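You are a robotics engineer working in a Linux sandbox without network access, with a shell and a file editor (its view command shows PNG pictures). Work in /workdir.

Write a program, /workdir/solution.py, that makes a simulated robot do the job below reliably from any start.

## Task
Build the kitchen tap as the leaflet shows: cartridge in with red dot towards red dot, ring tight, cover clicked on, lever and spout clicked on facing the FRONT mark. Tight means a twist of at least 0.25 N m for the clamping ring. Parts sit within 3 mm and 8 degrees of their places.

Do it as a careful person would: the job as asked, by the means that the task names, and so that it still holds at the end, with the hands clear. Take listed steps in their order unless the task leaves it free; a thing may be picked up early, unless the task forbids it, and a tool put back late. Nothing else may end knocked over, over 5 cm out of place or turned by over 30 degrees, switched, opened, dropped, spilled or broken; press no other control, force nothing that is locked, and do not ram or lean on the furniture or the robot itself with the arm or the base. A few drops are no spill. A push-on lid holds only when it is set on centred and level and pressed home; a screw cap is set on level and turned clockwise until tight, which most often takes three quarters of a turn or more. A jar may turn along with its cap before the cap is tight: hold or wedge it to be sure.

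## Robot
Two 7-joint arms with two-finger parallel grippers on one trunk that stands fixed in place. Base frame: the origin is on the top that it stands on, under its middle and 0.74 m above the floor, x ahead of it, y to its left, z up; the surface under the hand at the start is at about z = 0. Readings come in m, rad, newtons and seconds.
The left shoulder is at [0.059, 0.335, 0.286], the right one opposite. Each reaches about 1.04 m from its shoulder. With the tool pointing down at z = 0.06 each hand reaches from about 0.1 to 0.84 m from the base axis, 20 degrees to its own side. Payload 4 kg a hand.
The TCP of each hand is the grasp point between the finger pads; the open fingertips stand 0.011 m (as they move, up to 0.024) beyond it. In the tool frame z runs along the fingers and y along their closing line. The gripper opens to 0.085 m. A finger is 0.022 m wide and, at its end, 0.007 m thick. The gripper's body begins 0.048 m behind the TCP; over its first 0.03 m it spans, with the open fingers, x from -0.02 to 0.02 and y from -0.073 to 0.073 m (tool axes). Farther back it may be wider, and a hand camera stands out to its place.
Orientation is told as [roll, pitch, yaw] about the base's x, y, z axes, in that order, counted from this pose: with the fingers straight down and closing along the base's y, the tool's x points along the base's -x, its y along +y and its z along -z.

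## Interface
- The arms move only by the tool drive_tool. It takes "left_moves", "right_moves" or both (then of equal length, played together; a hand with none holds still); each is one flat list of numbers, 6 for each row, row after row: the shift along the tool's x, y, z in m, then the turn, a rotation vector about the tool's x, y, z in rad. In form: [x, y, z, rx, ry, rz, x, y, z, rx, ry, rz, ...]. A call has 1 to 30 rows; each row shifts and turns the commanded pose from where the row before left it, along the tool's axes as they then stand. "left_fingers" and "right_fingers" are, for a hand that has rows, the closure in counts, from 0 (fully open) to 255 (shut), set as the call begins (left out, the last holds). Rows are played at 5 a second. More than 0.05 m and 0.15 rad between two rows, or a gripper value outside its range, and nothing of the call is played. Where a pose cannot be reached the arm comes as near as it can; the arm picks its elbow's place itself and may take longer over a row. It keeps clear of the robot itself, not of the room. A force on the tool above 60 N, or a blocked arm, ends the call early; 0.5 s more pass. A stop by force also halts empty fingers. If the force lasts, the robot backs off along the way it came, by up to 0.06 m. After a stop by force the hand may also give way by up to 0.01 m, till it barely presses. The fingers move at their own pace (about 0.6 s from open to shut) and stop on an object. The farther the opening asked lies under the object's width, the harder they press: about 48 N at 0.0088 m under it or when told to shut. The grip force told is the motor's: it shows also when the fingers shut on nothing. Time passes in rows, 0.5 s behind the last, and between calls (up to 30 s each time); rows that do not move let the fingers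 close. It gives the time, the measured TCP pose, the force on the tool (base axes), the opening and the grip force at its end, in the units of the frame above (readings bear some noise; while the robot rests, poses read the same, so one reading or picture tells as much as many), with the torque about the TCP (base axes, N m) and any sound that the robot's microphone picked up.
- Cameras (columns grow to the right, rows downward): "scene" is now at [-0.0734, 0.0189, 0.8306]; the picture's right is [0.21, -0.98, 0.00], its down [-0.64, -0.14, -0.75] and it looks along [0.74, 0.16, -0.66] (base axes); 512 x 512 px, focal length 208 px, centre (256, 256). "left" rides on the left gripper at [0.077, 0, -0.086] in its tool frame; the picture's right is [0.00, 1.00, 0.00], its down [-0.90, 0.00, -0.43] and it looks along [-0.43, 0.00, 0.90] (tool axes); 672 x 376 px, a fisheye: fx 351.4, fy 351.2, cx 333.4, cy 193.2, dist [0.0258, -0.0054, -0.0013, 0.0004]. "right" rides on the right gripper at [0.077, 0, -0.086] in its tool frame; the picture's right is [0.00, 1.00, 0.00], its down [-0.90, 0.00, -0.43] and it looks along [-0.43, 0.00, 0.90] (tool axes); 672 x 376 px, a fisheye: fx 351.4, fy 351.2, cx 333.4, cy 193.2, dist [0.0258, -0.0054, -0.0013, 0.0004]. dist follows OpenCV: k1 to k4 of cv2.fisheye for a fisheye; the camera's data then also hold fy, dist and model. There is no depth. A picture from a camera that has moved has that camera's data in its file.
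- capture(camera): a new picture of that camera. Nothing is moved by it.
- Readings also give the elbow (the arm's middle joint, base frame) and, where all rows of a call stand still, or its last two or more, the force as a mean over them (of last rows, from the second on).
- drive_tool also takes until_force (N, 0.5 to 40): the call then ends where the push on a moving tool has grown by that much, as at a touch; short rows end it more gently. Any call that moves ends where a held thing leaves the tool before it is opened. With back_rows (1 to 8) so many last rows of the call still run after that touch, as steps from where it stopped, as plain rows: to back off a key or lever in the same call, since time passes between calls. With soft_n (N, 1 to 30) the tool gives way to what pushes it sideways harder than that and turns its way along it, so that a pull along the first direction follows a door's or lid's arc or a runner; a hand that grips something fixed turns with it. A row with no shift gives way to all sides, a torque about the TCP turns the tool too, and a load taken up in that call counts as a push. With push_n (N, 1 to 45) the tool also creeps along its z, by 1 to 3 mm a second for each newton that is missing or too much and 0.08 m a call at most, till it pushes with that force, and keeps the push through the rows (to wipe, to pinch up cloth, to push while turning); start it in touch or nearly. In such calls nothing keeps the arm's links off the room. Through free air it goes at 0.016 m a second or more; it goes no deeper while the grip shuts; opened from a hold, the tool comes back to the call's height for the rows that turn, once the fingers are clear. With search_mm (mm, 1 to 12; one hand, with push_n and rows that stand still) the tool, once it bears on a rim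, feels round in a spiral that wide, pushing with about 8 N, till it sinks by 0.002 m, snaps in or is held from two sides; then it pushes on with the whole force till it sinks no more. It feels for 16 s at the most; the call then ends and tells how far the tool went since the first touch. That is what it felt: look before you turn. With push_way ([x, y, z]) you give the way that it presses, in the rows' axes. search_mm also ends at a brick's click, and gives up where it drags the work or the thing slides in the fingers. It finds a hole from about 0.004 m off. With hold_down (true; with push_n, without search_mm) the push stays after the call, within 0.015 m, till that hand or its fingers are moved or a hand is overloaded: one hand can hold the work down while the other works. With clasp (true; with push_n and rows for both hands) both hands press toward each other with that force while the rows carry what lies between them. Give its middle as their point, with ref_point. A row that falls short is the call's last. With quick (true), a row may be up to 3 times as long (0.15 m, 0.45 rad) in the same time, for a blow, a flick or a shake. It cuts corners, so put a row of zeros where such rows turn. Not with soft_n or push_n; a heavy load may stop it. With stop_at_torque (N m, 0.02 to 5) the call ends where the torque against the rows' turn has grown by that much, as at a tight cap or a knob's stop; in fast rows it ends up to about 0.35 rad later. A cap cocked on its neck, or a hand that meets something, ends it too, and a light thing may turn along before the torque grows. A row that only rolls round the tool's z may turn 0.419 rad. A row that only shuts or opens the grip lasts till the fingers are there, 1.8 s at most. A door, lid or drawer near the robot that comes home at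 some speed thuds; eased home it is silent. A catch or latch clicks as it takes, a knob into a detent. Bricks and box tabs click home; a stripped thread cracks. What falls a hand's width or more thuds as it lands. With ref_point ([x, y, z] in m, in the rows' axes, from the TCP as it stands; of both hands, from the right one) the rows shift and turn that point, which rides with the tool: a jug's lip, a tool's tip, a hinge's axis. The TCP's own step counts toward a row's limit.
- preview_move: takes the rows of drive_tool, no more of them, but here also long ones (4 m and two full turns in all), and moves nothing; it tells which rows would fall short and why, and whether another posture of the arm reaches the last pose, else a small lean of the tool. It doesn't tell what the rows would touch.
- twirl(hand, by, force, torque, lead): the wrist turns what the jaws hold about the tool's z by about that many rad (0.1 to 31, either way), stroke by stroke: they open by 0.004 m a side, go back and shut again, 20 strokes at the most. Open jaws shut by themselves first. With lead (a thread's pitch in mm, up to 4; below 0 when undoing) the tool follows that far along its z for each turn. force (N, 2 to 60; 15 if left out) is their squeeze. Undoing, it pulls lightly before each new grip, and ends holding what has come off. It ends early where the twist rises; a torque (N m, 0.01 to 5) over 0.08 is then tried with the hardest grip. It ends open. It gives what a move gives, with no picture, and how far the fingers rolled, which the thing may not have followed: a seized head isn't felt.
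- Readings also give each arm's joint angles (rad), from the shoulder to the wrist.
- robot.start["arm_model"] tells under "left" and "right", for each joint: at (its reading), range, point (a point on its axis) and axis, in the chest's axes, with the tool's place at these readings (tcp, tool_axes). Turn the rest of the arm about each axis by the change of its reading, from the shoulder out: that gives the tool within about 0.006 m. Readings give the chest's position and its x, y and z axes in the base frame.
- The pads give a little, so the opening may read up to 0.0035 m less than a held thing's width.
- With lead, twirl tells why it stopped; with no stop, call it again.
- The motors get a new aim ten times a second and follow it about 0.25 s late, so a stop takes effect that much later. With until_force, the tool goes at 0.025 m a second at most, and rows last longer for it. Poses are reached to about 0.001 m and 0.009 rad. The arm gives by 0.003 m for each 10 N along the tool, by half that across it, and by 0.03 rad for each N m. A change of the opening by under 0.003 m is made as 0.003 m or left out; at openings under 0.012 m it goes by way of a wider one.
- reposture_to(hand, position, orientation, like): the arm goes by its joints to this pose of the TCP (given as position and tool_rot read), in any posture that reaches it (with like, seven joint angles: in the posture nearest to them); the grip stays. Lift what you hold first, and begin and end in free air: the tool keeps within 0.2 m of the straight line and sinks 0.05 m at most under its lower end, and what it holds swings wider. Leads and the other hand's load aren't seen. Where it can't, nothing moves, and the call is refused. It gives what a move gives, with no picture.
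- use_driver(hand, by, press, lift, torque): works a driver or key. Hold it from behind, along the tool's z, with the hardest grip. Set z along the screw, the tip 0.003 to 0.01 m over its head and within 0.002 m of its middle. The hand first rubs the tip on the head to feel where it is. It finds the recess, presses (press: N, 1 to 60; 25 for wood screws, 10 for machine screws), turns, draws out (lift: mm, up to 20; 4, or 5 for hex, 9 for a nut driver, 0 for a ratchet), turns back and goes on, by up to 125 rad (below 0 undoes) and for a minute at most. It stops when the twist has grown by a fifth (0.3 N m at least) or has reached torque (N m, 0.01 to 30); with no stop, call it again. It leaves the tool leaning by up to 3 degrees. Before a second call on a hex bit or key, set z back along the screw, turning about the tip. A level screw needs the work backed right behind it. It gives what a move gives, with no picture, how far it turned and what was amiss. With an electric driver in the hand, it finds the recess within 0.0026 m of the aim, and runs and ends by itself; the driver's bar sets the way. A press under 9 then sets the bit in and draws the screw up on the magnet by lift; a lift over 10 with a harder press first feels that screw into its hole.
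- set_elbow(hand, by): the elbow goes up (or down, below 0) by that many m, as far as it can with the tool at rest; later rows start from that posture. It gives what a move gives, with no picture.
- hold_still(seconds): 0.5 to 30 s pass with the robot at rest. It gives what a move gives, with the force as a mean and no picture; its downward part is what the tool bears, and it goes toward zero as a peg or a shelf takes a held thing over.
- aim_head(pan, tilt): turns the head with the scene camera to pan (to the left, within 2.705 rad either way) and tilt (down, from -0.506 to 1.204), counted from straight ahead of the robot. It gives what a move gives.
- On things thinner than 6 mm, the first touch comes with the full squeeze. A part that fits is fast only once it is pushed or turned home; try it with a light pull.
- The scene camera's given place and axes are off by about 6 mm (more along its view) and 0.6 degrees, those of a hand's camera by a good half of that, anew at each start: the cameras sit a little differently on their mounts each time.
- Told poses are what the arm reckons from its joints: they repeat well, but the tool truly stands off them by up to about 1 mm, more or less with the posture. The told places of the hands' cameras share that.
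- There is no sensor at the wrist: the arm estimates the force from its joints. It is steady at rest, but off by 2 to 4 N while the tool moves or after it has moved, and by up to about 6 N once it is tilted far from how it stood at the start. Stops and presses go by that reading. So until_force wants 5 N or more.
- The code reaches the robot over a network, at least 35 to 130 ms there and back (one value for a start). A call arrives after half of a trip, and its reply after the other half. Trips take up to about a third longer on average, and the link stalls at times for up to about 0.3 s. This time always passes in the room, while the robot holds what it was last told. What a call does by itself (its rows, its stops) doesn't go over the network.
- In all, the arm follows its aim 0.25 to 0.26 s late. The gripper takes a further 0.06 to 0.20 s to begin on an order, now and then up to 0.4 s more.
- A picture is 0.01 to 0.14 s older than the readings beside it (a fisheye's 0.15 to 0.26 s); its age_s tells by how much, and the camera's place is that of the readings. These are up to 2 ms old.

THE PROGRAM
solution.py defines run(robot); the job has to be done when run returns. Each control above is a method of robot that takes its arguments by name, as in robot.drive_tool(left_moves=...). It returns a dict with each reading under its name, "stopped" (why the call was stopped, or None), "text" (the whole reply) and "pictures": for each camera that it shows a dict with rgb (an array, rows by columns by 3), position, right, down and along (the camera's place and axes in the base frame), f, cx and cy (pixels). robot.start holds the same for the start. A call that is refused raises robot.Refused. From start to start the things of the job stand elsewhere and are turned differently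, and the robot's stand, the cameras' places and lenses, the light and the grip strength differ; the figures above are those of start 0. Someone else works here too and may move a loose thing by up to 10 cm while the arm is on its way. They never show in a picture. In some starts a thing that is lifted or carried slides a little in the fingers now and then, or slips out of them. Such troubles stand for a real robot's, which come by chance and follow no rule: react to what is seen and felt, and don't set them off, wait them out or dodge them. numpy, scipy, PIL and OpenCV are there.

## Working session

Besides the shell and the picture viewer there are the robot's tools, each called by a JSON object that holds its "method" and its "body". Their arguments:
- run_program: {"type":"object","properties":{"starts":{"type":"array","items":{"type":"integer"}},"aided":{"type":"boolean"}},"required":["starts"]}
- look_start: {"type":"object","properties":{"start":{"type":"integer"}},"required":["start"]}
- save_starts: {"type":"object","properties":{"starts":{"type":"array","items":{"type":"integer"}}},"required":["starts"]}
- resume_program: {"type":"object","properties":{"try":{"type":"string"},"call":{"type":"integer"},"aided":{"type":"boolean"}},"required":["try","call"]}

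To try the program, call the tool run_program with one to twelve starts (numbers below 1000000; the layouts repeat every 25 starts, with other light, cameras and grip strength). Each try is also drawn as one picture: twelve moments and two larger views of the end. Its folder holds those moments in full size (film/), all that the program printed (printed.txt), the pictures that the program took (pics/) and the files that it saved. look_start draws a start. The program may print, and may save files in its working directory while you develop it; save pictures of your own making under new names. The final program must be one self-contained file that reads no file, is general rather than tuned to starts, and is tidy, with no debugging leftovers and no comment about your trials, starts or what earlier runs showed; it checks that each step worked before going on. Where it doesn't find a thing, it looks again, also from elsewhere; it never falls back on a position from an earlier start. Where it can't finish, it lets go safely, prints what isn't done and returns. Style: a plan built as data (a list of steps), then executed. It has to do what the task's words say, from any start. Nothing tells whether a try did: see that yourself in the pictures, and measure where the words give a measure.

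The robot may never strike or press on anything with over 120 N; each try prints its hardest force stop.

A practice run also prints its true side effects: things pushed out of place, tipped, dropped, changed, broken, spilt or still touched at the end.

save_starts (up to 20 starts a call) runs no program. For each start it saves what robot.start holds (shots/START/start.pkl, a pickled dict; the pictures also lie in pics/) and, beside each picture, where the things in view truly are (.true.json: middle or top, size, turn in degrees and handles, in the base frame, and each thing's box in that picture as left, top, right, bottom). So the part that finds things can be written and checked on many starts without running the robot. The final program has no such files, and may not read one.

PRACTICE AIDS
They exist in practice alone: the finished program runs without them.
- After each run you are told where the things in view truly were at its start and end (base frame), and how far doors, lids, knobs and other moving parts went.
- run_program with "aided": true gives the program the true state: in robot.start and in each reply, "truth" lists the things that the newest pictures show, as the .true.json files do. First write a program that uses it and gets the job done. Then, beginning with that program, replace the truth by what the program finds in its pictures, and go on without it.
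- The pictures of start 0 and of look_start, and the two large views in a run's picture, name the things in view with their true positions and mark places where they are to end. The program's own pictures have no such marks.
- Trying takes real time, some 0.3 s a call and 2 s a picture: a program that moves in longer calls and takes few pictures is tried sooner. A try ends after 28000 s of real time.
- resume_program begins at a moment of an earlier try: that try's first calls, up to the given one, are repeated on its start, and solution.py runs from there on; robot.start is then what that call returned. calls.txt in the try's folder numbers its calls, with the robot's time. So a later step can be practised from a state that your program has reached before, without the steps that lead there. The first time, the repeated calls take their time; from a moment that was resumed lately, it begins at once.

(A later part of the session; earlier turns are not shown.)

```bash
cd /workdir && cat dev/src/70_fitter.py
```

```text
# ---------------------------------------------------------------------------- handling

GUARD = 12          # N: a touch that ends an approach
HOVER = 0.06        # above a seat, a part is clear of the tap
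SNUG = 18           # N: a push that gets a snug part going
FIRM = 23           # N: a push that shows a part to be at its stop
TIGHT = 0.4         # N m
STROKE = 2.8        # a turn that stays in the middle of the wrist's range
MOST_LEAN = 64 * DEG
PRESSES = (12, 20, 27, 33, 39, 45, 45)


@dataclass
class Hold:
    """A grip that the hand has room for, with its opening and the poses on its way."""
    grip: Grip
    gap: float
    poses: list
    cost: float
    up: np.ndarray


def standoff(part, grip):
    """How far the tool has to draw back from a grip to be clear of the part."""
    behind = carry(inverse(grip.tool), part.shape.skin(0.004))[:, 2].min()
    return max(0.05, finger_reach(grip.width) - behind + 0.022)


def laid(part, up, spot, yaw):
    """The pose of a part that lies on a spot with one of its own directions up."""
    body = part.shape.at(turn(Z, yaw) @ resting(up))
    return shift(spot - (*body.middle[:2], body.creases(8)[:, 2].min())) @ body.pose


def least_fall(part, grip, up):
    """How far above a floor a part has to be let go for the hand to stay clear of that floor."""
    tool = laid(part, up, np.zeros(3), 0) @ grip.tool
    return max(0, 2 * MM - carry(tool, finger_points(grip.width + 0.012, 0.03))[:, 2].min(),
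               8 * MM - carry(tool, WRIST.skin(0.012))[:, 2].min())


class Fitter(Lookout):
    """Takes parts, turns them over, sets them in and makes them fast."""

    def __init__(self, robot):
        super().__init__(robot)
        self.lost_at = {}
        self.poor_rests = []    # poses from which a part could not be fitted at once

    # ---- planning

    def hold_at(self, hand, part, pose, grip, cost=0, up=Z):
        """How a hand gets to a grip on a part that has a pose, or None."""
        tool, obstacles = pose @ grip.tool, self.surroundings(hand, part)
        if is_among(tool, hand.dead_ends):
            return None
        way = [tool @ shift(0, 0, -back) for back in np.linspace(standoff(part, grip), 0, 6)]
        lifted = [shift(0, 0, height) @ tool for height in np.linspace(0, HOVER, 5)]
        poses = [way[0], tool, lifted[-1]]
        if has_room(lifted, [grip.width], obstacles) and hand.postures(poses, obstacles):
            for spare in (0.024, 0.010):
                if has_room(way, [grip.width + spare], obstacles + [part.shape.at(pose)]):
                    return Hold(grip, grip.width + spare, poses, cost + 4 * (spare < 0.02), up)
        return None

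    def holds(self, hand, part, pose, grips, ups=(Z,)):
        """Holds by which a part can be taken from a pose and brought to stand with an up."""
        rated = []
        for grip in grips:
            tool, pointing = pose @ grip.tool, grip.tool[:3, 2]
            up = min(ups, key=pointing.dot)
            leans = np.arccos(np.clip([-tool[2, 2], -up @ pointing], -1, 1))
            askew = np.abs([tool[2, 1], up @ grip.tool[:3, 1]])
            is_turned = up @ pose[2, :3] < 0.9
            if leans.max() < MOST_LEAN and (askew < (0.65, 0.15 if is_turned else 0.5)).all():
                rated.append((grip.cost + 4 * leans @ leans + 10 * askew.sum(), grip, up))
        for cost, grip, up in sorted(rated, key=lambda each: each[0]):
            if least_fall(part, grip, up) < 8 * MM:
                hold = self.hold_at(hand, part, pose, grip, cost, up)
                if hold:
                    yield hold

    def seatings(self, hand, part, grip):
        """Each swivel that a part can enter with, and the tool's poses above and at the seat."""
        obstacles = self.surroundings(hand, part)
        for swivel in sorted(np.arange(-part.swivel, part.swivel + DEG, 30 * DEG), key=abs):
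            poses = [self.bench.seat(part) @ turn(Z, swivel) @ shift(0, 0, height) @ grip.tool
                     for height in (HOVER, part.loose)]
            if has_room(poses, [grip.width], obstacles) and hand.postures(poses, obstacles):
                yield swivel, poses

    def fitting_holds(self, hand, part, pose):
        """Holds by which a part can be taken from a pose straight to its seat."""
        return (hold for hold in itertools.islice(self.holds(hand, part, pose, part.grips), 12)
                if any(self.seatings(hand, part, hold.grip)))

    def leads_on(self, part, pose, stands):
        """Whether a hand can take a part from a pose to its seat or to one of the stands."""
        return any(any(self.fitting_holds(hand, part, pose))
                   or any(any(self.holds(hand, part, pose, part.handles, ups)) for ups in stands)
                   for hand in self.hands_for(pose[:3, 3]))

    def rests(self, hand, part, grip, up, near):
        """Poses on free spots in which a hand can let go of a part with a direction up."""
        others, fall = self.bench.obstacles(part), least_fall(part, grip, up)
        for spot, yaw in itertools.product(self.bench.free_spots(part, near)[:10], around(8)):
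            pose = laid(part, up, spot + fall * Z, yaw)
            if (clearance(part.shape.at(pose).skin(0.006) + 0.006 * Z, others) > 0.005
                    and self.hold_at(hand, part, pose, grip)):
                yield pose

    def stroke(self, hand, part, way, distance):
        """The poses for pushing a part some way with shut fingers (above, start, end), or None."""
        body, obstacles = self.bench.body(part), self.surroundings(hand, part)
        fingers = finger_points(0, 0.005)
        foot = np.r_[body.middle[:2], body.skin(0.004)[:, 2].min() + 4 * MM]
        for lean, side, roll in grid((0, 30 * DEG, 50 * DEG), around(4), (0, np.pi)):
            axes = turn(Z, bearing(way) + side) @ turn(Y, -lean) @ TOOL_DOWN @ turn(Z, roll)
            points = carry(axes, fingers)
            tips = points[points[:, 2] < points[:, 2].min() + MM].mean(0)
            starts = [shift(foot - tips - way * gap) @ axes for gap in np.arange(0.02, 0.11, 0.004)]
            start = starts[np.argmax(clearance(along_poses(starts, fingers), [body]) > 4 * MM)]
            above, end = start @ shift(0, 0, -HOVER), shift(way * (distance + 4 * MM)) @ start
            if (has_room(between(start, above, 6), [0], obstacles + [body])
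                    and has_room(between(start, end, 12), [0], obstacles)
                    and hand.postures([above, start, end], obstacles)):
                return [above, start, end]
        return None

    def shoves(self, hand, part):
        """Strokes that push a part to where it can be taken; short ones first."""
        body, obstacles = self.bench.body(part), self.surroundings(hand, part)
        skin = body.skin(0.004)
        flanks = skin[skin[:, 2] > skin[:, 2].min() + 5 * MM]
        ways = sorted(level_ways(16), key=(body.middle - self.bench.body(slab).middle).dot)
        for distance, way in itertools.product((0.04, 0.07, 0.11), ways):
            slides = [shift(way * gone) for gone in (0, *spread(0.005, distance, 0.01))]
            rooms = clearance(along_poses(slides, flanks), obstacles)
            if (rooms.min() >= min(rooms[0] - MM, 0)
                    and self.leads_on(part, shift(way * distance) @ body.pose, part.stands)):
                stroke = self.stroke(hand, part, way, distance)
                if stroke:
                    yield stroke

    # ---- taking and letting go

    def take(self, hand, part, holds):
        """Closes a hand on a part by the easiest of the holds. Tells whether it got to one."""
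        bench = self.bench
        self.use(hand)
        hand.fingers(min(hold.gap for hold in holds))
        choice = hand.reach([(hold.cost, hold.poses) for hold in holds], self.obstacles())
        if choice is None:
            hand.dead_ends += [hold.poses[1] for hold in holds]
            return False
        grip = holds[choice].grip
        if holds[choice].gap > hand.gap + 5 * MM:
            hand.fingers(holds[choice].gap)
        sight = bench.sight([self.look()], part)
        body = sight.fit(bench.body(part), CLOSE_GIVE)
        if sight.edge_support(body) < LIKELY:
            raise Setback(f"the {part.name} is no longer where it was")
        bench.places[part] = body.pose
        if hand.slide(body.pose @ grip.tool, until_force=GUARD):
            hand.dead_ends.append(body.pose @ grip.tool)
            raise Setback(f"the hand met something on its way to the {part.name}")
        hand.line_up(body.pose @ grip.tool)
        hand.fingers(0)
        if not -4 * MM < hand.gap - grip.width < 2.5 * MM:
            raise Setback(f"the fingers missed the {part.name}")
        hand.load = Load(part, inverse(grip.tool), grip.width, body.pose)
        self.note_hold(bench.sight([self.look()], part).fit(hand.held, GRIP_GIVE, hand.pads))
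        return True

    def note_hold(self, body):
        self.hand.load.hold = inverse(self.hand.pose) @ body.pose

    def lift(self):
        del self.bench.places[self.hand.load.part]
        self.hand.rise(HOVER)

    def release(self, spare=0.012):
        hand = self.hand
        load, hand.load = hand.load, None
        self.bench.places[load.part] = hand.pose @ load.hold
        hand.fingers(load.width + spare)

    def let_go(self):
        """Opens the fingers, widely if there is room, and draws back."""
        hand, load = self.hand, self.hand.load
        if load:
            back = shift(0, 0, -standoff(load.part, load.grip))
            way = [hand.pose, *between(hand.pose, hand.pose @ back, 5)]
            is_roomy = has_room(way, [load.width + 0.024], self.bench.obstacles(load.part))
            self.release(0.024 if is_roomy else 0.012)
            hand.slide(hand.pose @ back)

    def check_hold(self, view):
        """Follows a part that has slid up or down in the fingers. Tells whether it has stayed."""
        hand = self.hand
        sight, expected = self.bench.sight([view], hand.load.part), hand.held
        steady = sight.fit(expected, GRIP_GIVE, hand.pads)
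        slid = sight.best_fit([expected.at(shift(0, 0, rise * MM) @ expected.pose)
                               for rise in (-10, -7, -4, 4, 7, 10)], SLIDE_GIVE, hand.pads)
        body = slid if sight.edge_support(slid) > 1.15 * sight.edge_support(steady) else steady
        self.note_hold(body)
        moved = np.linalg.norm(body.middle - expected.middle)
        return sight.edge_support(body) > PLAIN and moved < MM

    def remeasure_hold(self, view):
        """Finds out anew how the part sits, with a second picture from the side if there is one."""
        hand, bench, beside = self.hand, self.bench, self.side_view()
        sight, body, pads = bench.sight([view], hand.load.part), hand.held, hand.pads
        if beside:
            stone = self.slab_in(beside)
            if stone:
                beside.told = bench.places[slab] @ stone.back @ beside.told
            sight = bench.sight([view, beside], hand.load.part)
        moves = [pads @ shift(across * MM, 0, along * MM) @ turn(Y, angle * DEG) @ inverse(pads)
                 for across, along, angle in grid((-3, 3), (-4, 0, 4), range(-35, 36, 5))]
        seeds = [body] + [body.at(move @ body.pose) for move in moves]
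        moved = sight.best_fit(seeds, PIVOT_GIVE, pads)
        if beside or sight.edge_support(moved) > 1.15 * sight.edge_support(body):
            body = moved
        if sight.edge_support(body) < (SURE + LIKELY) / 2:
            raise Setback(f"it is not clear how the {hand.load.part.name} sits in the hand")
        self.note_hold(body)

    def set_down(self, poses):
        """Lets go of the held part in the first of the poses that the hand gets to."""
        hand, load = self.hand, self.hand.load
        for pose in poses:
            path = [shift(0, 0, height) @ pose @ load.grip.tool for height in (HOVER, 0)]
            if hand.travel(path, self.obstacles(load.part)):
                self.check_hold(self.look())
                hand.line_up(shift(0, 0, HOVER - 0.02) @ pose @ load.grip.tool)
                hand.slide(shift(0, 0, -MM) @ pose @ load.grip.tool, 0.004, until_force=GUARD)
                return self.let_go()
            hand.dead_ends.append(path[1])
        raise Unreachable(f"there is no place to set the {load.part.name} down")

    def fetch(self, part):
        """Lifts a part by a grip that it can be fitted with. Tells whether there is one."""
        pose = self.bench.places[part]
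        for hand in self.hands_for(pose[:3, 3]):
            holds = list(self.fitting_holds(hand, part, pose))
            if holds and self.take(hand, part, holds):
                self.lift()
                return True
        return False

    def turn_over(self, part):
        """Sets a part down as ready for fitting as one move gets it. Tells whether it could."""
        pose = self.bench.places[part]
        self.poor_rests.append(pose)
        hands = self.hands_for(pose[:3, 3])
        for (rank, ups), hand in itertools.product(enumerate(part.stands), hands):
            for hold in itertools.islice(self.holds(hand, part, pose, part.handles, ups), 6):
                settled = shift(0, 0, -least_fall(part, hold.grip, hold.up) - 1.5 * MM)
                rests = (rest for rest in self.rests(hand, part, hold.grip, hold.up, pose[:3, 3])
                         if not is_among(rest, self.poor_rests)
                         and self.leads_on(part, settled @ rest, part.stands[:rank]))
                first = next(rests, None)
                if first is not None and self.take(hand, part, [hold]):
                    self.lift()
                    self.set_down(itertools.chain([first], rests))
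                    return True
        return False

    def shove(self, part):
        """Pushes a part out of a cramped place."""
        for hand in self.hands_for(self.bench.body(part).middle):
            for above, start, end in itertools.islice(self.shoves(hand, part), 4):
                self.use(hand)
                hand.fingers(0)
                if hand.travel([above, start, end], self.obstacles()):
                    if not hand.slide(start, until_force=GUARD):
                        hand.slide(end, until_force=GUARD)
                        moved = (hand.pose - start)[:2, 3]
                        self.bench.places[part] = shift(moved, 0) @ self.bench.places[part]
                    hand.slide(hand.pose @ shift(0, 0, -HOVER))
                    return
        raise Unreachable(f"the {part.name} lies where it can't be taken")

    # ---- fitting

    def over_seat(self, height):
        """The tool's pose that has the held part in line with its seat, at a height above it."""
        load = self.hand.load
        seat = self.bench.seat(load.part) @ turn(Z, load.swivel)
        return seat @ shift(0, 0, height) @ load.grip.tool

    def held_height(self):
        return self.bench.offset(self.hand.load.part, self.hand.held.pose)[1]

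    def slab_in(self, view):
        """The slab as a picture shows it past the held part, or None."""
        hand, bench = self.hand, self.bench
        sight = bench.sight([view], slab, hand.load.part, more=[hand.held])
        body = sight.fit(bench.body(slab), SLAB_GIVE, bench.seat(hand.load.part))
        return body if sight.edge_support(body) > LIKELY else None

    def aim(self, in_doubt=False):
        """Measures the held part and the slab anew, in one picture."""
        hand, part, view = self.hand, self.hand.load.part, self.look()
        unchanged = self.check_hold(view)
        stone = self.slab_in(view)
        if not stone:
            raise Setback("the slab is no longer where it was")
        self.bench.places[slab] = stone.pose
        if in_doubt or not unchanged:
            self.remeasure_hold(view)
            poses = [self.over_seat(part.entry + above) for above in (4 * MM, -4 * MM)]
            if not hand.postures(poses, self.obstacles(part)):
                raise Setback(f"the {part.name} has turned too far in the fingers")

    def insert(self, part):
        """Carries the held part to the tap and enters it."""
        hand, load, bench = self.hand, self.hand.load, self.bench
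        seatings = list(self.seatings(hand, part, load.grip))
        options = [(0 if part.is_round else 8 * abs(swivel), poses) for swivel, poses in seatings]
        choice = hand.reach(options, self.obstacles(part))
        if choice is None:
            hand.dead_ends.append(load.origin @ load.grip.tool)
            raise Unreachable(f"the hand finds no way to the tap with the {part.name}")
        load.swivel = seatings[choice][0]
        for attempt in range(4):
            self.aim(in_doubt=attempt > 0)
            hand.line_up(self.over_seat(max(self.held_height(), part.entry + 4 * MM)))
            hand.slide(self.over_seat(part.entry + 4 * MM), until_force=GUARD)
            self.aim()
            hand.line_up(self.over_seat(part.entry + 2.5 * MM))
            hand.slide(self.over_seat(part.loose), 0.002, until_force=GUARD)
            if part.snug:
                hand.bear_down(SNUG, seconds=2, soft_n=3)
                hand.ease_off()
            hand.settle()
            if not bench.has_entered(part, hand.held.pose):
                hand.bear_down(10, search_mm=3)
            hand.bear_down(2)
            view = self.look()
            if not self.check_hold(view) and bench.has_entered(part, hand.held.pose):
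                self.remeasure_hold(view)
            if bench.has_entered(part, hand.held.pose):
                return
            hand.rise(max(0.01, part.entry + 8 * MM - self.held_height()))
        raise Setback(f"the {part.name} does not enter")

    def press(self, part):
        """Pushes harder and harder till the part clicks or, if it has no click, is firmly down."""
        hand = self.hand
        for force in PRESSES:
            is_down = hand.load and hand.push > FIRM and self.held_height() < MM
            if self.link.latched if part.clicks else is_down:
                break
            hand.bear_down(force, seconds=1.4, soft_n=3)
        hand.ease_off()

    def regrip(self, part):
        """Makes sure that a hand holds a part that has entered, firmly and from above."""
        if self.hand.load and (part.firm_grips or tilt(self.hand.pose @ TOOL_DOWN) > 25 * DEG):
            self.let_go()
            self.find(part)
        if self.hand.load:
            return
        seat, pose = self.bench.seat(part), self.bench.places[part]
        if not self.bench.has_entered(part, pose):
            raise Setback(f"the {part.name} has come out again")
        swivel = heading(inverse(seat) @ pose) if part.is_round else 0
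        grips = part.firm_grips or part.grips
        for hand in self.hands_for(pose[:3, 3]):
            holds = list(itertools.islice(self.holds(hand, part, pose, grips), 12))
            for hold in holds:
                hold.poses[2:] = between(hold.poses[1], seat @ turn(Z, swivel) @ hold.grip.tool, 2)
            obstacles = self.surroundings(hand, part)
            holds = [hold for hold in holds if hand.postures(hold.poses, obstacles)]
            if holds and self.take(hand, part, holds):
                hand.load.swivel = swivel
                hand.slide(self.over_seat(self.held_height()))
                return
        raise Unreachable(f"no hand gets at the {part.name} on the tap")

    def push_home(self, part):
        """Pushes a part home in the grip that holds it."""
        self.regrip(part)
        self.press(part)
        self.let_go()

    def press_home(self, part, gap):
        """Presses a part home with the fingertips on its top."""
        hand, bench = self.hand, self.bench
        self.let_go()
        hand.fingers(gap)
        top = bench.body(part).skin(0.004)[:, 2].max() + finger_reach(gap)
        options = [(0, [shift(bench.seat(part)[:2, 3], top + above) @ turn(Z, yaw) @ TOOL_DOWN
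                        for above in (0.035, 0.002)])
                   for yaw in heading(hand.pose @ TOOL_DOWN) + around(4)]
        choice = hand.reach(options, self.obstacles())
        if choice is None:
            raise Unreachable(f"the hand finds no way onto the {part.name}")
        hand.slide(options[choice][1][1], until_force=GUARD)
        self.press(part)
        hand.rise(0.04)

    def screw_tight(self, part):
        """Turns a part down its thread till the twist is well above what counts as tight."""
        self.regrip(part)
        hand, bench = self.hand, self.bench
        hand.bear_down(6, soft_n=3)
        hand.bear_down(1)
        self.release()
        grips = [bench.seat(part) @ turn(Z, angle) @ shift(0, 0, 3.5 * MM) @ part.grips[0].tool
                 for angle in around(180)]
        for _ in range(16):
            hand.roll_to(-STROKE / 2 * hand.arm.roll_sign)
            hand.line_up(min(grips, key=lambda pose: apart(pose, hand.pose)[1]))
            stopped = hand.do("twirl", hand=hand.side, by=STROKE, force=25, torque=TIGHT, lead=1.5)
            if stopped:
                break
        if "torque asked for" not in str(stopped):
            raise Setback(f"the {part.name} is not tight yet ({stopped})")
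        bench.places[part] = bench.seat(part)
        hand.rise(0.05)

    def inspect(self, part):
        """Makes sure that a part is at its place, and fast."""
        self.find(part)
        pose = self.bench.places[part]
        aside, height, *angles = self.bench.offset(part, pose)
        if not self.bench.has_entered(part, pose) or height > 2.7 * MM or max(angles) > 5.5 * DEG:
            raise Setback(f"the {part.name} is {np.hypot(aside, height) / MM:.1f} mm and "
                          f"{max(angles) / DEG:.0f} degrees off its place")
        if part.clicks and not self.link.latched:
            raise Setback(f"the {part.name} has not clicked")

    def recover(self, setback):
        """Leaves the hand empty and in free air."""
        hand = self.hand
        if isinstance(setback, Slip):
            self.bench.places.pop(setback.part, None)
            self.lost_at[setback.part] = setback.body.middle
        if hand is None:
            return
        if hand.load:
            self.put_away()
        if clearance(carry(hand.pose, hand.hull()), self.obstacles()) < 0.02:
            hand.fingers(hand.gap + 0.012)
            hand.slide(hand.pose @ shift(0, 0, -0.06))

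    def put_away(self):
        """Puts the held part back where it came from, or else on a free spot."""
        hand, load, bench = self.hand, self.hand.load, self.bench
        hand.bear_down(1, seconds=0.4)
        if load.part in bench.places or bench.has_entered(load.part, hand.held.pose):
            return self.let_go()
        if clearance(hand.held.skin(0.006), bench.obstacles()) < 0.02:
            hand.rise(0.04)
        back = [] if bench.has_entered(load.part, load.origin) else [load.origin]
        self.set_down(itertools.chain(back, self.rests(
            hand, load.part, load.grip, hand.held.pose[2, :3], hand.held.middle)))
```

```bash
cd /workdir && cat dev/src/80_plan.py dev/src/50_bench.py dev/src/60_lookout.py
```

```text
# ---------------------------------------------------------------------------- the plan

@dataclass
class Step:
    goal: str
    part: Part
    fasten: Callable
    options: dict = field(default_factory=dict)


PLAN = [
    Step("cartridge in, red dot towards red dot", cartridge, Fitter.push_home),
    Step("clamping ring tight", ring, Fitter.screw_tight),
    Step("cover clicked on", cover, Fitter.press_home, {"gap": 0.031}),
    Step("lever clicked on, facing FRONT", lever, Fitter.press_home, {"gap": 0}),
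    Step("spout clicked in, facing FRONT", spout, Fitter.push_home),
]
ATTEMPTS = 20


def perform(fitter, step):
    """Takes a part from wherever it is to being fast in its place."""
    part, bench = step.part, fitter.bench
    for _ in range(7):
        fitter.find(part, fitter.lost_at.pop(part, None))
        if bench.has_entered(part, bench.places[part], fully=True):
            break
        fitter.link.latched = False
        if fitter.fetch(part):
            fitter.insert(part)
            break
        if not fitter.turn_over(part):
            fitter.shove(part)
    else:
        raise Setback(f"the {part.name} will not stand upright")
    step.fasten(fitter, part, **step.options)
    fitter.inspect(part)
    bench.fitted.append(part)


def persist(fitter, action, *arguments):
    """Tries an action till it works. Tells whether it did."""
    trouble = None
    for _ in range(ATTEMPTS):
        try:
            if trouble:
                fitter.recover(trouble)
            action(fitter, *arguments)
            return True
        except Setback as setback:
            print(f"Setback: {setback}")
            if isinstance(setback, Missing) and isinstance(trouble, Missing):
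                break
            trouble = setback
    return False


def withdraw(fitter):
    fitter.recover(None)
    fitter.park()
    for fitter.hand in fitter.hands:
        fitter.park()


def run(robot):
    fitter = Fitter(robot)
    left_to_do = list(PLAN)
    if persist(fitter, Fitter.take_stock):
        while left_to_do and persist(fitter, perform, left_to_do[0]):
            print(f"Done: {left_to_do.pop(0).goal}")
    persist(fitter, withdraw)
    for step in left_to_do:
        print(f"NOT done: {step.goal}")


# ---------------------------------------------------------------------------- the bench

# How readily a fit shifts (mm) and turns (degrees) a body along and about x, y and z.
FLAT_GIVE = (10, 10, 1, 0.2, 0.2, 5)
LOOSE_GIVE = (4, 4, 4, 8, 8, 10)
SPIN_GIVE = (1, 1, 1, 2, 2, 15)
CLOSE_GIVE = (1, 1, 0.4, 0.5, 0.5, 1)
GUIDED_GIVE = (0.15, 0.15, 1, 0.7, 0.7, 3)
SLAB_GIVE = (1, 1, 1, 0.1, 0.1, 0.2)
GRIP_GIVE = (1, 0.3, 0.2, 0.2, 0.2, 0.5)
SLIDE_GIVE = (0.5, 0.3, 2, 0.2, 0.2, 0.5)
PIVOT_GIVE = (3, 0.3, 3, 0.5, 6, 1.5)

# The support from which a thing is worth a closer look, from which it counts as seen, and from
# which a part in the fingers is taken to sit as it is thought to.
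LIKELY, SURE, PLAIN = 0.17, 0.26, 0.34


class Bench:
    """What stands where on the table, as last seen."""

    def __init__(self):
        self.places = {}
        self.fitted = []
        self.unexplored = []

    def seat(self, part):
        return self.places[slab] @ part.seat

    def body(self, thing):
        return thing.shape.at(self.seat(thing) if thing in self.fitted else self.places[thing])

    def things(self, *without):
        return [thing for thing in self.places if thing not in without]

    def sight(self, views, *without, more=()):
        things = self.things(*without)
        printed = [self.body(leaflet)] if leaflet in things else []
        return Sight(views, [*map(self.body, things), *more], printed)

    def obstacles(self, *without):
        return [TABLE, TRUNK, *self.unexplored] + [
            thing.room.at(self.places[thing]) if thing.room else self.body(thing)
            for thing in self.things(*without)]

    def offset(self, part, pose):
        """How far a pose of a part is from its seat: sideways, in height, in tilt and in turn."""
        mouth = shift(0, 0, part.entry)
        off = inverse(self.seat(part) @ mouth) @ pose @ mouth
        turned = 0 if part.is_round else abs(heading(off))
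        return np.linalg.norm(off[:2, 3]), off[2, 3], tilt(off), turned

    def has_entered(self, part, pose, fully=False):
        """Whether the tap guides a part; with fully, whether only force takes it any deeper."""
        aside, height, tilted, turned = self.offset(part, pose)
        highest = part.loose + 2.5 * MM if fully else part.entry - 4 * MM
        return (aside < 4.5 * MM and -3 * MM < height < highest and tilted < 9 * DEG
                and turned < part.swivel + 25 * DEG)

    def guided(self, part, body, views):
        """A part near its seat as the tap would hold it, unless the pictures speak against that."""
        aside, height, tilted, _ = self.offset(part, body.pose)
        if aside > 0.01 or abs(height) > part.entry - 4 * MM or tilted > 9 * DEG:
            return body
        sight, seat = self.sight(views, part), self.seat(part)
        seat = seat @ turn(Z, heading(inverse(seat) @ body.pose))
        seeds = [body.at(seat @ shift(0, 0, above)) for above in (0, 2 * MM, height)]
        inside = sight.best_fit(seeds, GUIDED_GIVE, seat @ shift(0, 0, part.entry))
        return inside if sight.support(inside) > 0.88 * sight.support(body) else body

    def table_under(self, thing, body):
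        """The table, level with the nearest board or slab, since pictures misjudge heights."""
        flats = map(self.body, self.things(leaflet, *PARTS)) if thing in PARTS else [body]
        nearest = min(flats, key=lambda flat: np.linalg.norm(flat.middle - body.middle))
        return TABLE.at(shift(0, 0, nearest.pose[2, 3]))

    def could_lie(self, thing, body):
        """Whether a body would rest on something where it is, and not stick in it."""
        skin = body.skin(0.004 if thing in PARTS else 0.02)
        others = [self.table_under(thing, body), *map(self.body, self.things(thing))]
        room = np.min([other.nearness(skin, 0.01) for other in others], axis=0)
        printed = leaflet in self.things(thing) and np.mean(
            leaflet.room.at(self.places[leaflet]).distance(skin) < 0) > 0.15
        return room.min() < 5 * MM and np.mean(room < -3 * MM) < 0.1 and not printed

    def candidates(self, thing, views, centre, half, cell=2.5 * MM, leaning=False):
        """Where in a square a thing may be, with the support for each place; the best first."""
        sight = self.sight(views, thing)
        slices = Field(sight, centre, half, cell)
        ups, keep = (thing.leaning_ups, 2) if leaning else (thing.ups, 5)
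        peaks = [peak for up in ups for peak in slices.sweep(
            thing.shape, resting(up), thing.floors, thing.is_round and abs(up[2]) == 1, keep)]
        seeds = [thing.shape.at(pose) for pose in self.usual_poses(thing)
                 if np.abs(pose[:2, 3] - centre[:2]).max() < half]
        seeds += [seed for _, seed in sorted(peaks, key=lambda peak: -peak[0])[:24]]
        give, spin_give = (LOOSE_GIVE, SPIN_GIVE) if thing in PARTS else (FLAT_GIVE, FLAT_GIVE)
        bodies = [sight.fit(seed, give) for seed in seeds]
        bodies += [sight.fit(seed, give, reaches=(14, 10, *REACHES)) for seed in seeds[:9]]
        rated = [(sight.support(body), body) for body in bodies if self.could_lie(thing, body)]
        kept = []
        for support, body in sorted(rated, key=lambda pair: -pair[0]):
            if support > LIKELY / 2 and all(np.linalg.norm(body.middle - other.middle) > 0.02
                                            for _, other in kept):
                body = sight.best_fit([body.at(body.pose @ turn(Z, angle))
                                       for angle in around(thing.spins)], spin_give)
                kept.append((sight.support(body), body))
        return sorted([pair for pair in kept if pair[0] > LIKELY], key=lambda pair: -pair[0])

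    def usual_poses(self, thing):
        poses = [self.places[thing]] if thing in self.places else []
        if thing in PARTS:
            poses += [self.seat(thing) @ shift(0, 0, part * thing.entry) for part in (0, 0.5, 1)]
            if thing.holder is not None:
                poses.append(self.places[thing.board] @ thing.holder)
        return poses

    def note(self, thing, views, centre, half, cell=2.5 * MM):
        """Notes a thing at its likeliest place in the pictures. Tells whether it has one."""
        found = self.candidates(thing, views, centre, half, cell)
        if found:
            self.places[thing] = found[0][1].pose
        return bool(found)

    def refresh(self, views, centre):
        """Follows whatever near a point is no longer where it was."""
        for thing in self.things(leaflet, *self.fitted):
            body, sight = self.body(thing), self.sight(views, thing)
            if (np.linalg.norm(body.middle - centre) < 0.22
                    and sight.support(sight.fit(body, CLOSE_GIVE)) < SURE):
                self.note(thing, views, body.middle, 0.15)

    def search_spots(self, part, first):
        """Points around which to look for a part, in order."""
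        spots = [first] + [self.body(thing).middle for thing in (part.board, slab, *BOARDS)]
        spots += [first + 0.2 * way for way in level_ways(6)]
        return thinned([np.r_[spot[:2], 0.02] for spot in spots], 0.08)

    def free_spots(self, part, near):
        """Places on the boards with room around them, well apart; near and roomy ones first."""
        on_board = grid(spread(-0.07, 0.07, 0.02), spread(-0.1, 0.1, 0.02), [BOARD_TOP])
        spots = np.vstack([carry(self.places[board], on_board) for board in BOARDS])
        others = [fixture.at(self.places[board]) for board, fixture in zip(BOARDS, (RAILS, PEGS))]
        others += [self.body(thing) for thing in self.things(part, *BOARDS)]
        room = clearance(spots[:, None] + np.outer((0.01, 0.06, 0.11), Z), others, 0.08)
        order = np.argsort(np.linalg.norm(spots - near, axis=1) - 4 * room)
        return thinned(spots[order][room[order] > 0.03], 0.055)


# ---------------------------------------------------------------------------- looking

HEAD_AIMS = [(0, 0.85), (0, 1.1), (0.5, 0.85), (-0.5, 0.85), (0, 0.6)]
PARK_HEIGHT = 0.42
UNSEEN = Body(Box((150, 1400), (-1000, 1000), (-50, 300)))

# Standpoints of a hand's camera: its distance, its lean and its azimuth (in degrees, from the
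# way that the arm reaches), and how far aside of the target it aims.
SLAB_VIEWS = [(0.27, 15, -130, 0.03, 0), (0.23, 40, -75, 0, 0.04), (0.21, 20, -20, -0.03, 0),
              (0.24, 42, 30, 0, -0.04), (0.21, 22, 80, 0.02, 0.02), (0.25, 35, 130, 0, 0)]
WIDE_VIEWS = [(0.34, 18, azimuth, 0, 0) for azimuth in (110, 0, -110)]
CLOSE_VIEWS = [(0.16, 35, -70, 0, 0), (0.16, 35, 70, 0, 0), (0.2, 25, 180, 0, 0),
               (0.22, 15, 70, 0, 0), (0.22, 15, -70, 0, 0)]


class Lookout:
    """Works with one hand at a time and keeps the bench up to date."""

    def __init__(self, robot):
        self.link = Link(robot)
        self.hands = [Hand(self.link, side) for side in ("left", "right")]
        self.hand = None
        self.bench = Bench()

    @property
    def other(self):
        return next(hand for hand in self.hands if hand is not self.hand)

    def obstacles(self, *without):
        other = self.other
        load = [other.held] if other.load else []
        return [*self.bench.obstacles(*without), *other.bodies(), *load]

    def surroundings(self, hand, part):
        """What a hand has to keep clear of while it works on a part and the other is parked."""
        posts = [each.arm.post for each in self.hands if each is not hand]
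        return self.bench.obstacles(part) + posts

    def hands_for(self, point):
        """Both hands, the handier for a point first."""
        return sorted(self.hands, key=lambda hand: np.linalg.norm(point - hand.arm.shoulder)
                      - 0.1 * (hand is self.hand))

    def park(self):
        """Takes the hand at work out to its own side, above everything."""
        if self.hand is None:
            return
        side = self.hand.arm.outward
        place = shift(0.36, 0.48 * side, PARK_HEIGHT)
        options = [(0, [place @ turn(Z, yaw * side * DEG) @ TOOL_DOWN]) for yaw in (-90, -45, -135)]
        if self.hand.reach(options, self.obstacles()) is None:
            raise Setback(f"the {self.hand.side} hand finds no way aside")
        self.hand = None

    def use(self, hand):
        if self.hand is not hand:
            self.park()
            self.hand = hand
        if not hand.camera.calibrated:
            self.learn_camera()

    def look(self):
        hand = self.hand
        hand.settle()
        blinds = hand.bodies()[:2] + self.other.bodies()
        return View(self.link.picture(hand.side), hand.camera, blinds)

    def view_from(self, target, distance, lean, azimuth):
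        """A picture of a point from a standpoint or from near it, or None."""
        hand, obstacles, options = self.hand, self.obstacles(), []
        for turned, farther in itertools.product((0, 20, -20, 40, -40, 65, -65), (0, 0.04, 0.1)):
            pose = hand.vantage(target, distance + farther, lean, azimuth + turned * DEG)
            if clearance(carry(pose, hand.hull(FULL_GAP)), obstacles) > 0.025:
                options.append((abs(turned) / 10 + farther * 60, [pose]))
        if hand.reach(options, obstacles) is None:
            return None
        if hand.gap < FULL_GAP - 2 * MM:
            hand.fingers(FULL_GAP)
        return self.look()

    def views(self, target, standpoints, margin=0, enough=None):
        """Pictures of a point from those standpoints that the hand at work gets to."""
        outward = bearing(target - self.hand.arm.shoulder)
        views = (self.view_from(target + (*aside, 0), distance + margin, lean * DEG,
                                outward + azimuth * DEG)
                 for distance, lean, azimuth, *aside in standpoints)
        return list(itertools.islice(filter(None, views), enough))

    def survey(self, target, standpoints=WIDE_VIEWS, **options):
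        """Two or more pictures of a point, by whichever hand gets them."""
        for hand in self.hands_for(target):
            self.use(hand)
            views = self.views(target, standpoints, **options)
            if len(views) > 1:
                return views
        raise Unreachable("the hands find no standpoints to look from")

    def side_view(self):
        """A picture of the held part by the other hand, along the closing line, or None."""
        worker, helper = self.hand, self.other
        target, closing = worker.held.middle, worker.pose[:3, 1]
        ways = sorted((closing, -closing), key=(target - helper.arm.shoulder).dot)
        self.hand = helper
        try:
            views = (self.view_from(target, 0.26, 55 * DEG, bearing(way)) for way in ways)
            view = next(filter(None, views), None) if helper.camera.calibrated else None
            self.park()
        finally:
            self.hand = worker
        return view

    def learn_camera(self):
        """Calibrates the hand's camera on the slab, and then places the slab exactly."""
        bench, views = self.bench, []
        for margin in (0, 0.03):
            centre = bench.body(slab).middle
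            views += self.views(centre, SLAB_VIEWS, margin)
            if len(views) < 3:
                continue
            balance_colours(views, bench.body(slab))
            calibrate(views, bench.body(slab))
            is_found = bench.note(slab, views[:3], centre, 0.14, 4 * MM)
            if is_found and calibrate(views, bench.body(slab)):
                bench.places[slab] = bench.sight(views, slab).fit(bench.body(slab), FLAT_GIVE).pose
                balance_colours(views, bench.body(slab))
                self.hand.camera.calibrated = True
                return
        raise Setback(f"the {self.hand.side} camera could not be calibrated")

    def overview(self):
        """Finds the leaflet and the slab with the head's camera; gives the boards' poses."""
        bench, camera, ahead = self.bench, Camera(), np.array([0.45, 0, 0])
        bench.places, bench.unexplored = {}, [UNSEEN]
        for hand in self.hands:
            hand.rise(PARK_HEIGHT - hand.pose[2, 3])
        for self.hand in self.hands:
            self.park()
        bench.unexplored = []
        for pan, tilt_down in HEAD_AIMS:
            self.link.call("aim_head", pan=pan, tilt=tilt_down)
            self.hands[0].settle()
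            arms = [body for hand in self.hands for body in hand.bodies()]
            views = [View(self.link.picture("scene"), camera, arms)]
            if all(thing in bench.places or bench.note(thing, views, ahead, 0.7, 6 * MM)
                   for thing in (leaflet, slab)):
                balance_colours(views, bench.body(slab))
                found = bench.candidates(any_board, views, bench.body(slab).middle, 0.55, 6 * MM)
                boards = [body.pose for _, body in found]
                others = [pose for pose in boards if apart(pose, boards[0])[0] > 0.18]
                if others:
                    return [boards[0], others[0]]
        raise Setback("the slab, the boards and the leaflet were not all found")

    def take_stock(self):
        """Finds the slab, tells the boards apart and notes where the parts lie."""
        bench, surveys = self.bench, []
        boards = sorted(self.overview(), key=lambda pose: -pose[1, 3])
        rough = bench.body(slab).middle
        bench.unexplored = [BOARD_ROOM.at(pose) for pose in boards]
        for pose in boards:
            views = self.survey(pose[:3, 3])
            found = bench.candidates(any_board, views, pose[:3, 3], 0.2, 4 * MM)
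            if not found:
                raise Setback("a board is not where it seemed to be")
            pose = found[0][1].pose
            surveys.append((bench.sight(views).support(PEGS.at(pose)), pose, views))
        surveys.sort(key=lambda survey: survey[0])
        bench.places.update({board: pose for board, (_, pose, _) in zip(BOARDS, surveys)})
        bench.places[leaflet] = shift(bench.body(slab).middle - rough) @ bench.places[leaflet]
        bench.unexplored = []
        for part in PARTS:
            _, pose, views = surveys[BOARDS.index(part.board)]
            if not bench.note(part, views, pose[:3, 3], 0.24) and part.holder is not None:
                bench.places[part] = pose @ part.holder

    def examine(self, part, guess):
        """Looks closely where a part is thought to be, and notes it if it is seen there."""
        bench = self.bench
        bench.places[part] = guess.pose
        size = np.linalg.norm(guess.skin(0.01) - guess.middle, axis=1).max()
        try:
            views = self.survey(guess.middle, CLOSE_VIEWS, margin=size, enough=2)
        except Unreachable:
            views = []
        if views and apart(guess.pose, bench.seat(part))[0] < 0.05:
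            bench.places[slab] = bench.sight(views, slab).fit(bench.body(slab), SLAB_GIVE).pose
        for support, body in views and bench.candidates(part, views, guess.middle, size + 0.04)[:1]:
            if support > SURE and np.linalg.norm(body.middle - guess.middle) < 0.03:
                bench.places[part] = bench.guided(part, body, views).pose
                return True
        del bench.places[part]
        return False

    def guesses(self, part, near):
        """Where a part may be: its last place, what surveys show well, what they only hint at."""
        bench, hints = self.bench, []
        if part in bench.places:
            near = bench.body(part).middle
            yield bench.body(part)
        elif near is None:
            near = bench.body(part.board).middle
        for centre in bench.search_spots(part, near):
            try:
                views = self.survey(centre)
            except Unreachable:
                continue
            bench.refresh(views, centre)
            for cell, leaning in ((2.5 * MM, False), (3.5 * MM, True)):
                found = bench.candidates(part, views, centre, 0.24, cell, leaning)[:2]
                yield from (body for support, body in found if support >= SURE)
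                hints += [(support, body) for support, body in found if support < SURE]
        yield from (body for _, body in sorted(hints, key=lambda hint: -hint[0])[:8])

    def find(self, part, near=None):
        """Notes exactly how a part lies. If it isn't where it was, it is searched for."""
        if not any(self.examine(part, guess) for guess in self.guesses(part, near)):
            raise Missing(f"the {part.name} is nowhere to be seen")
```

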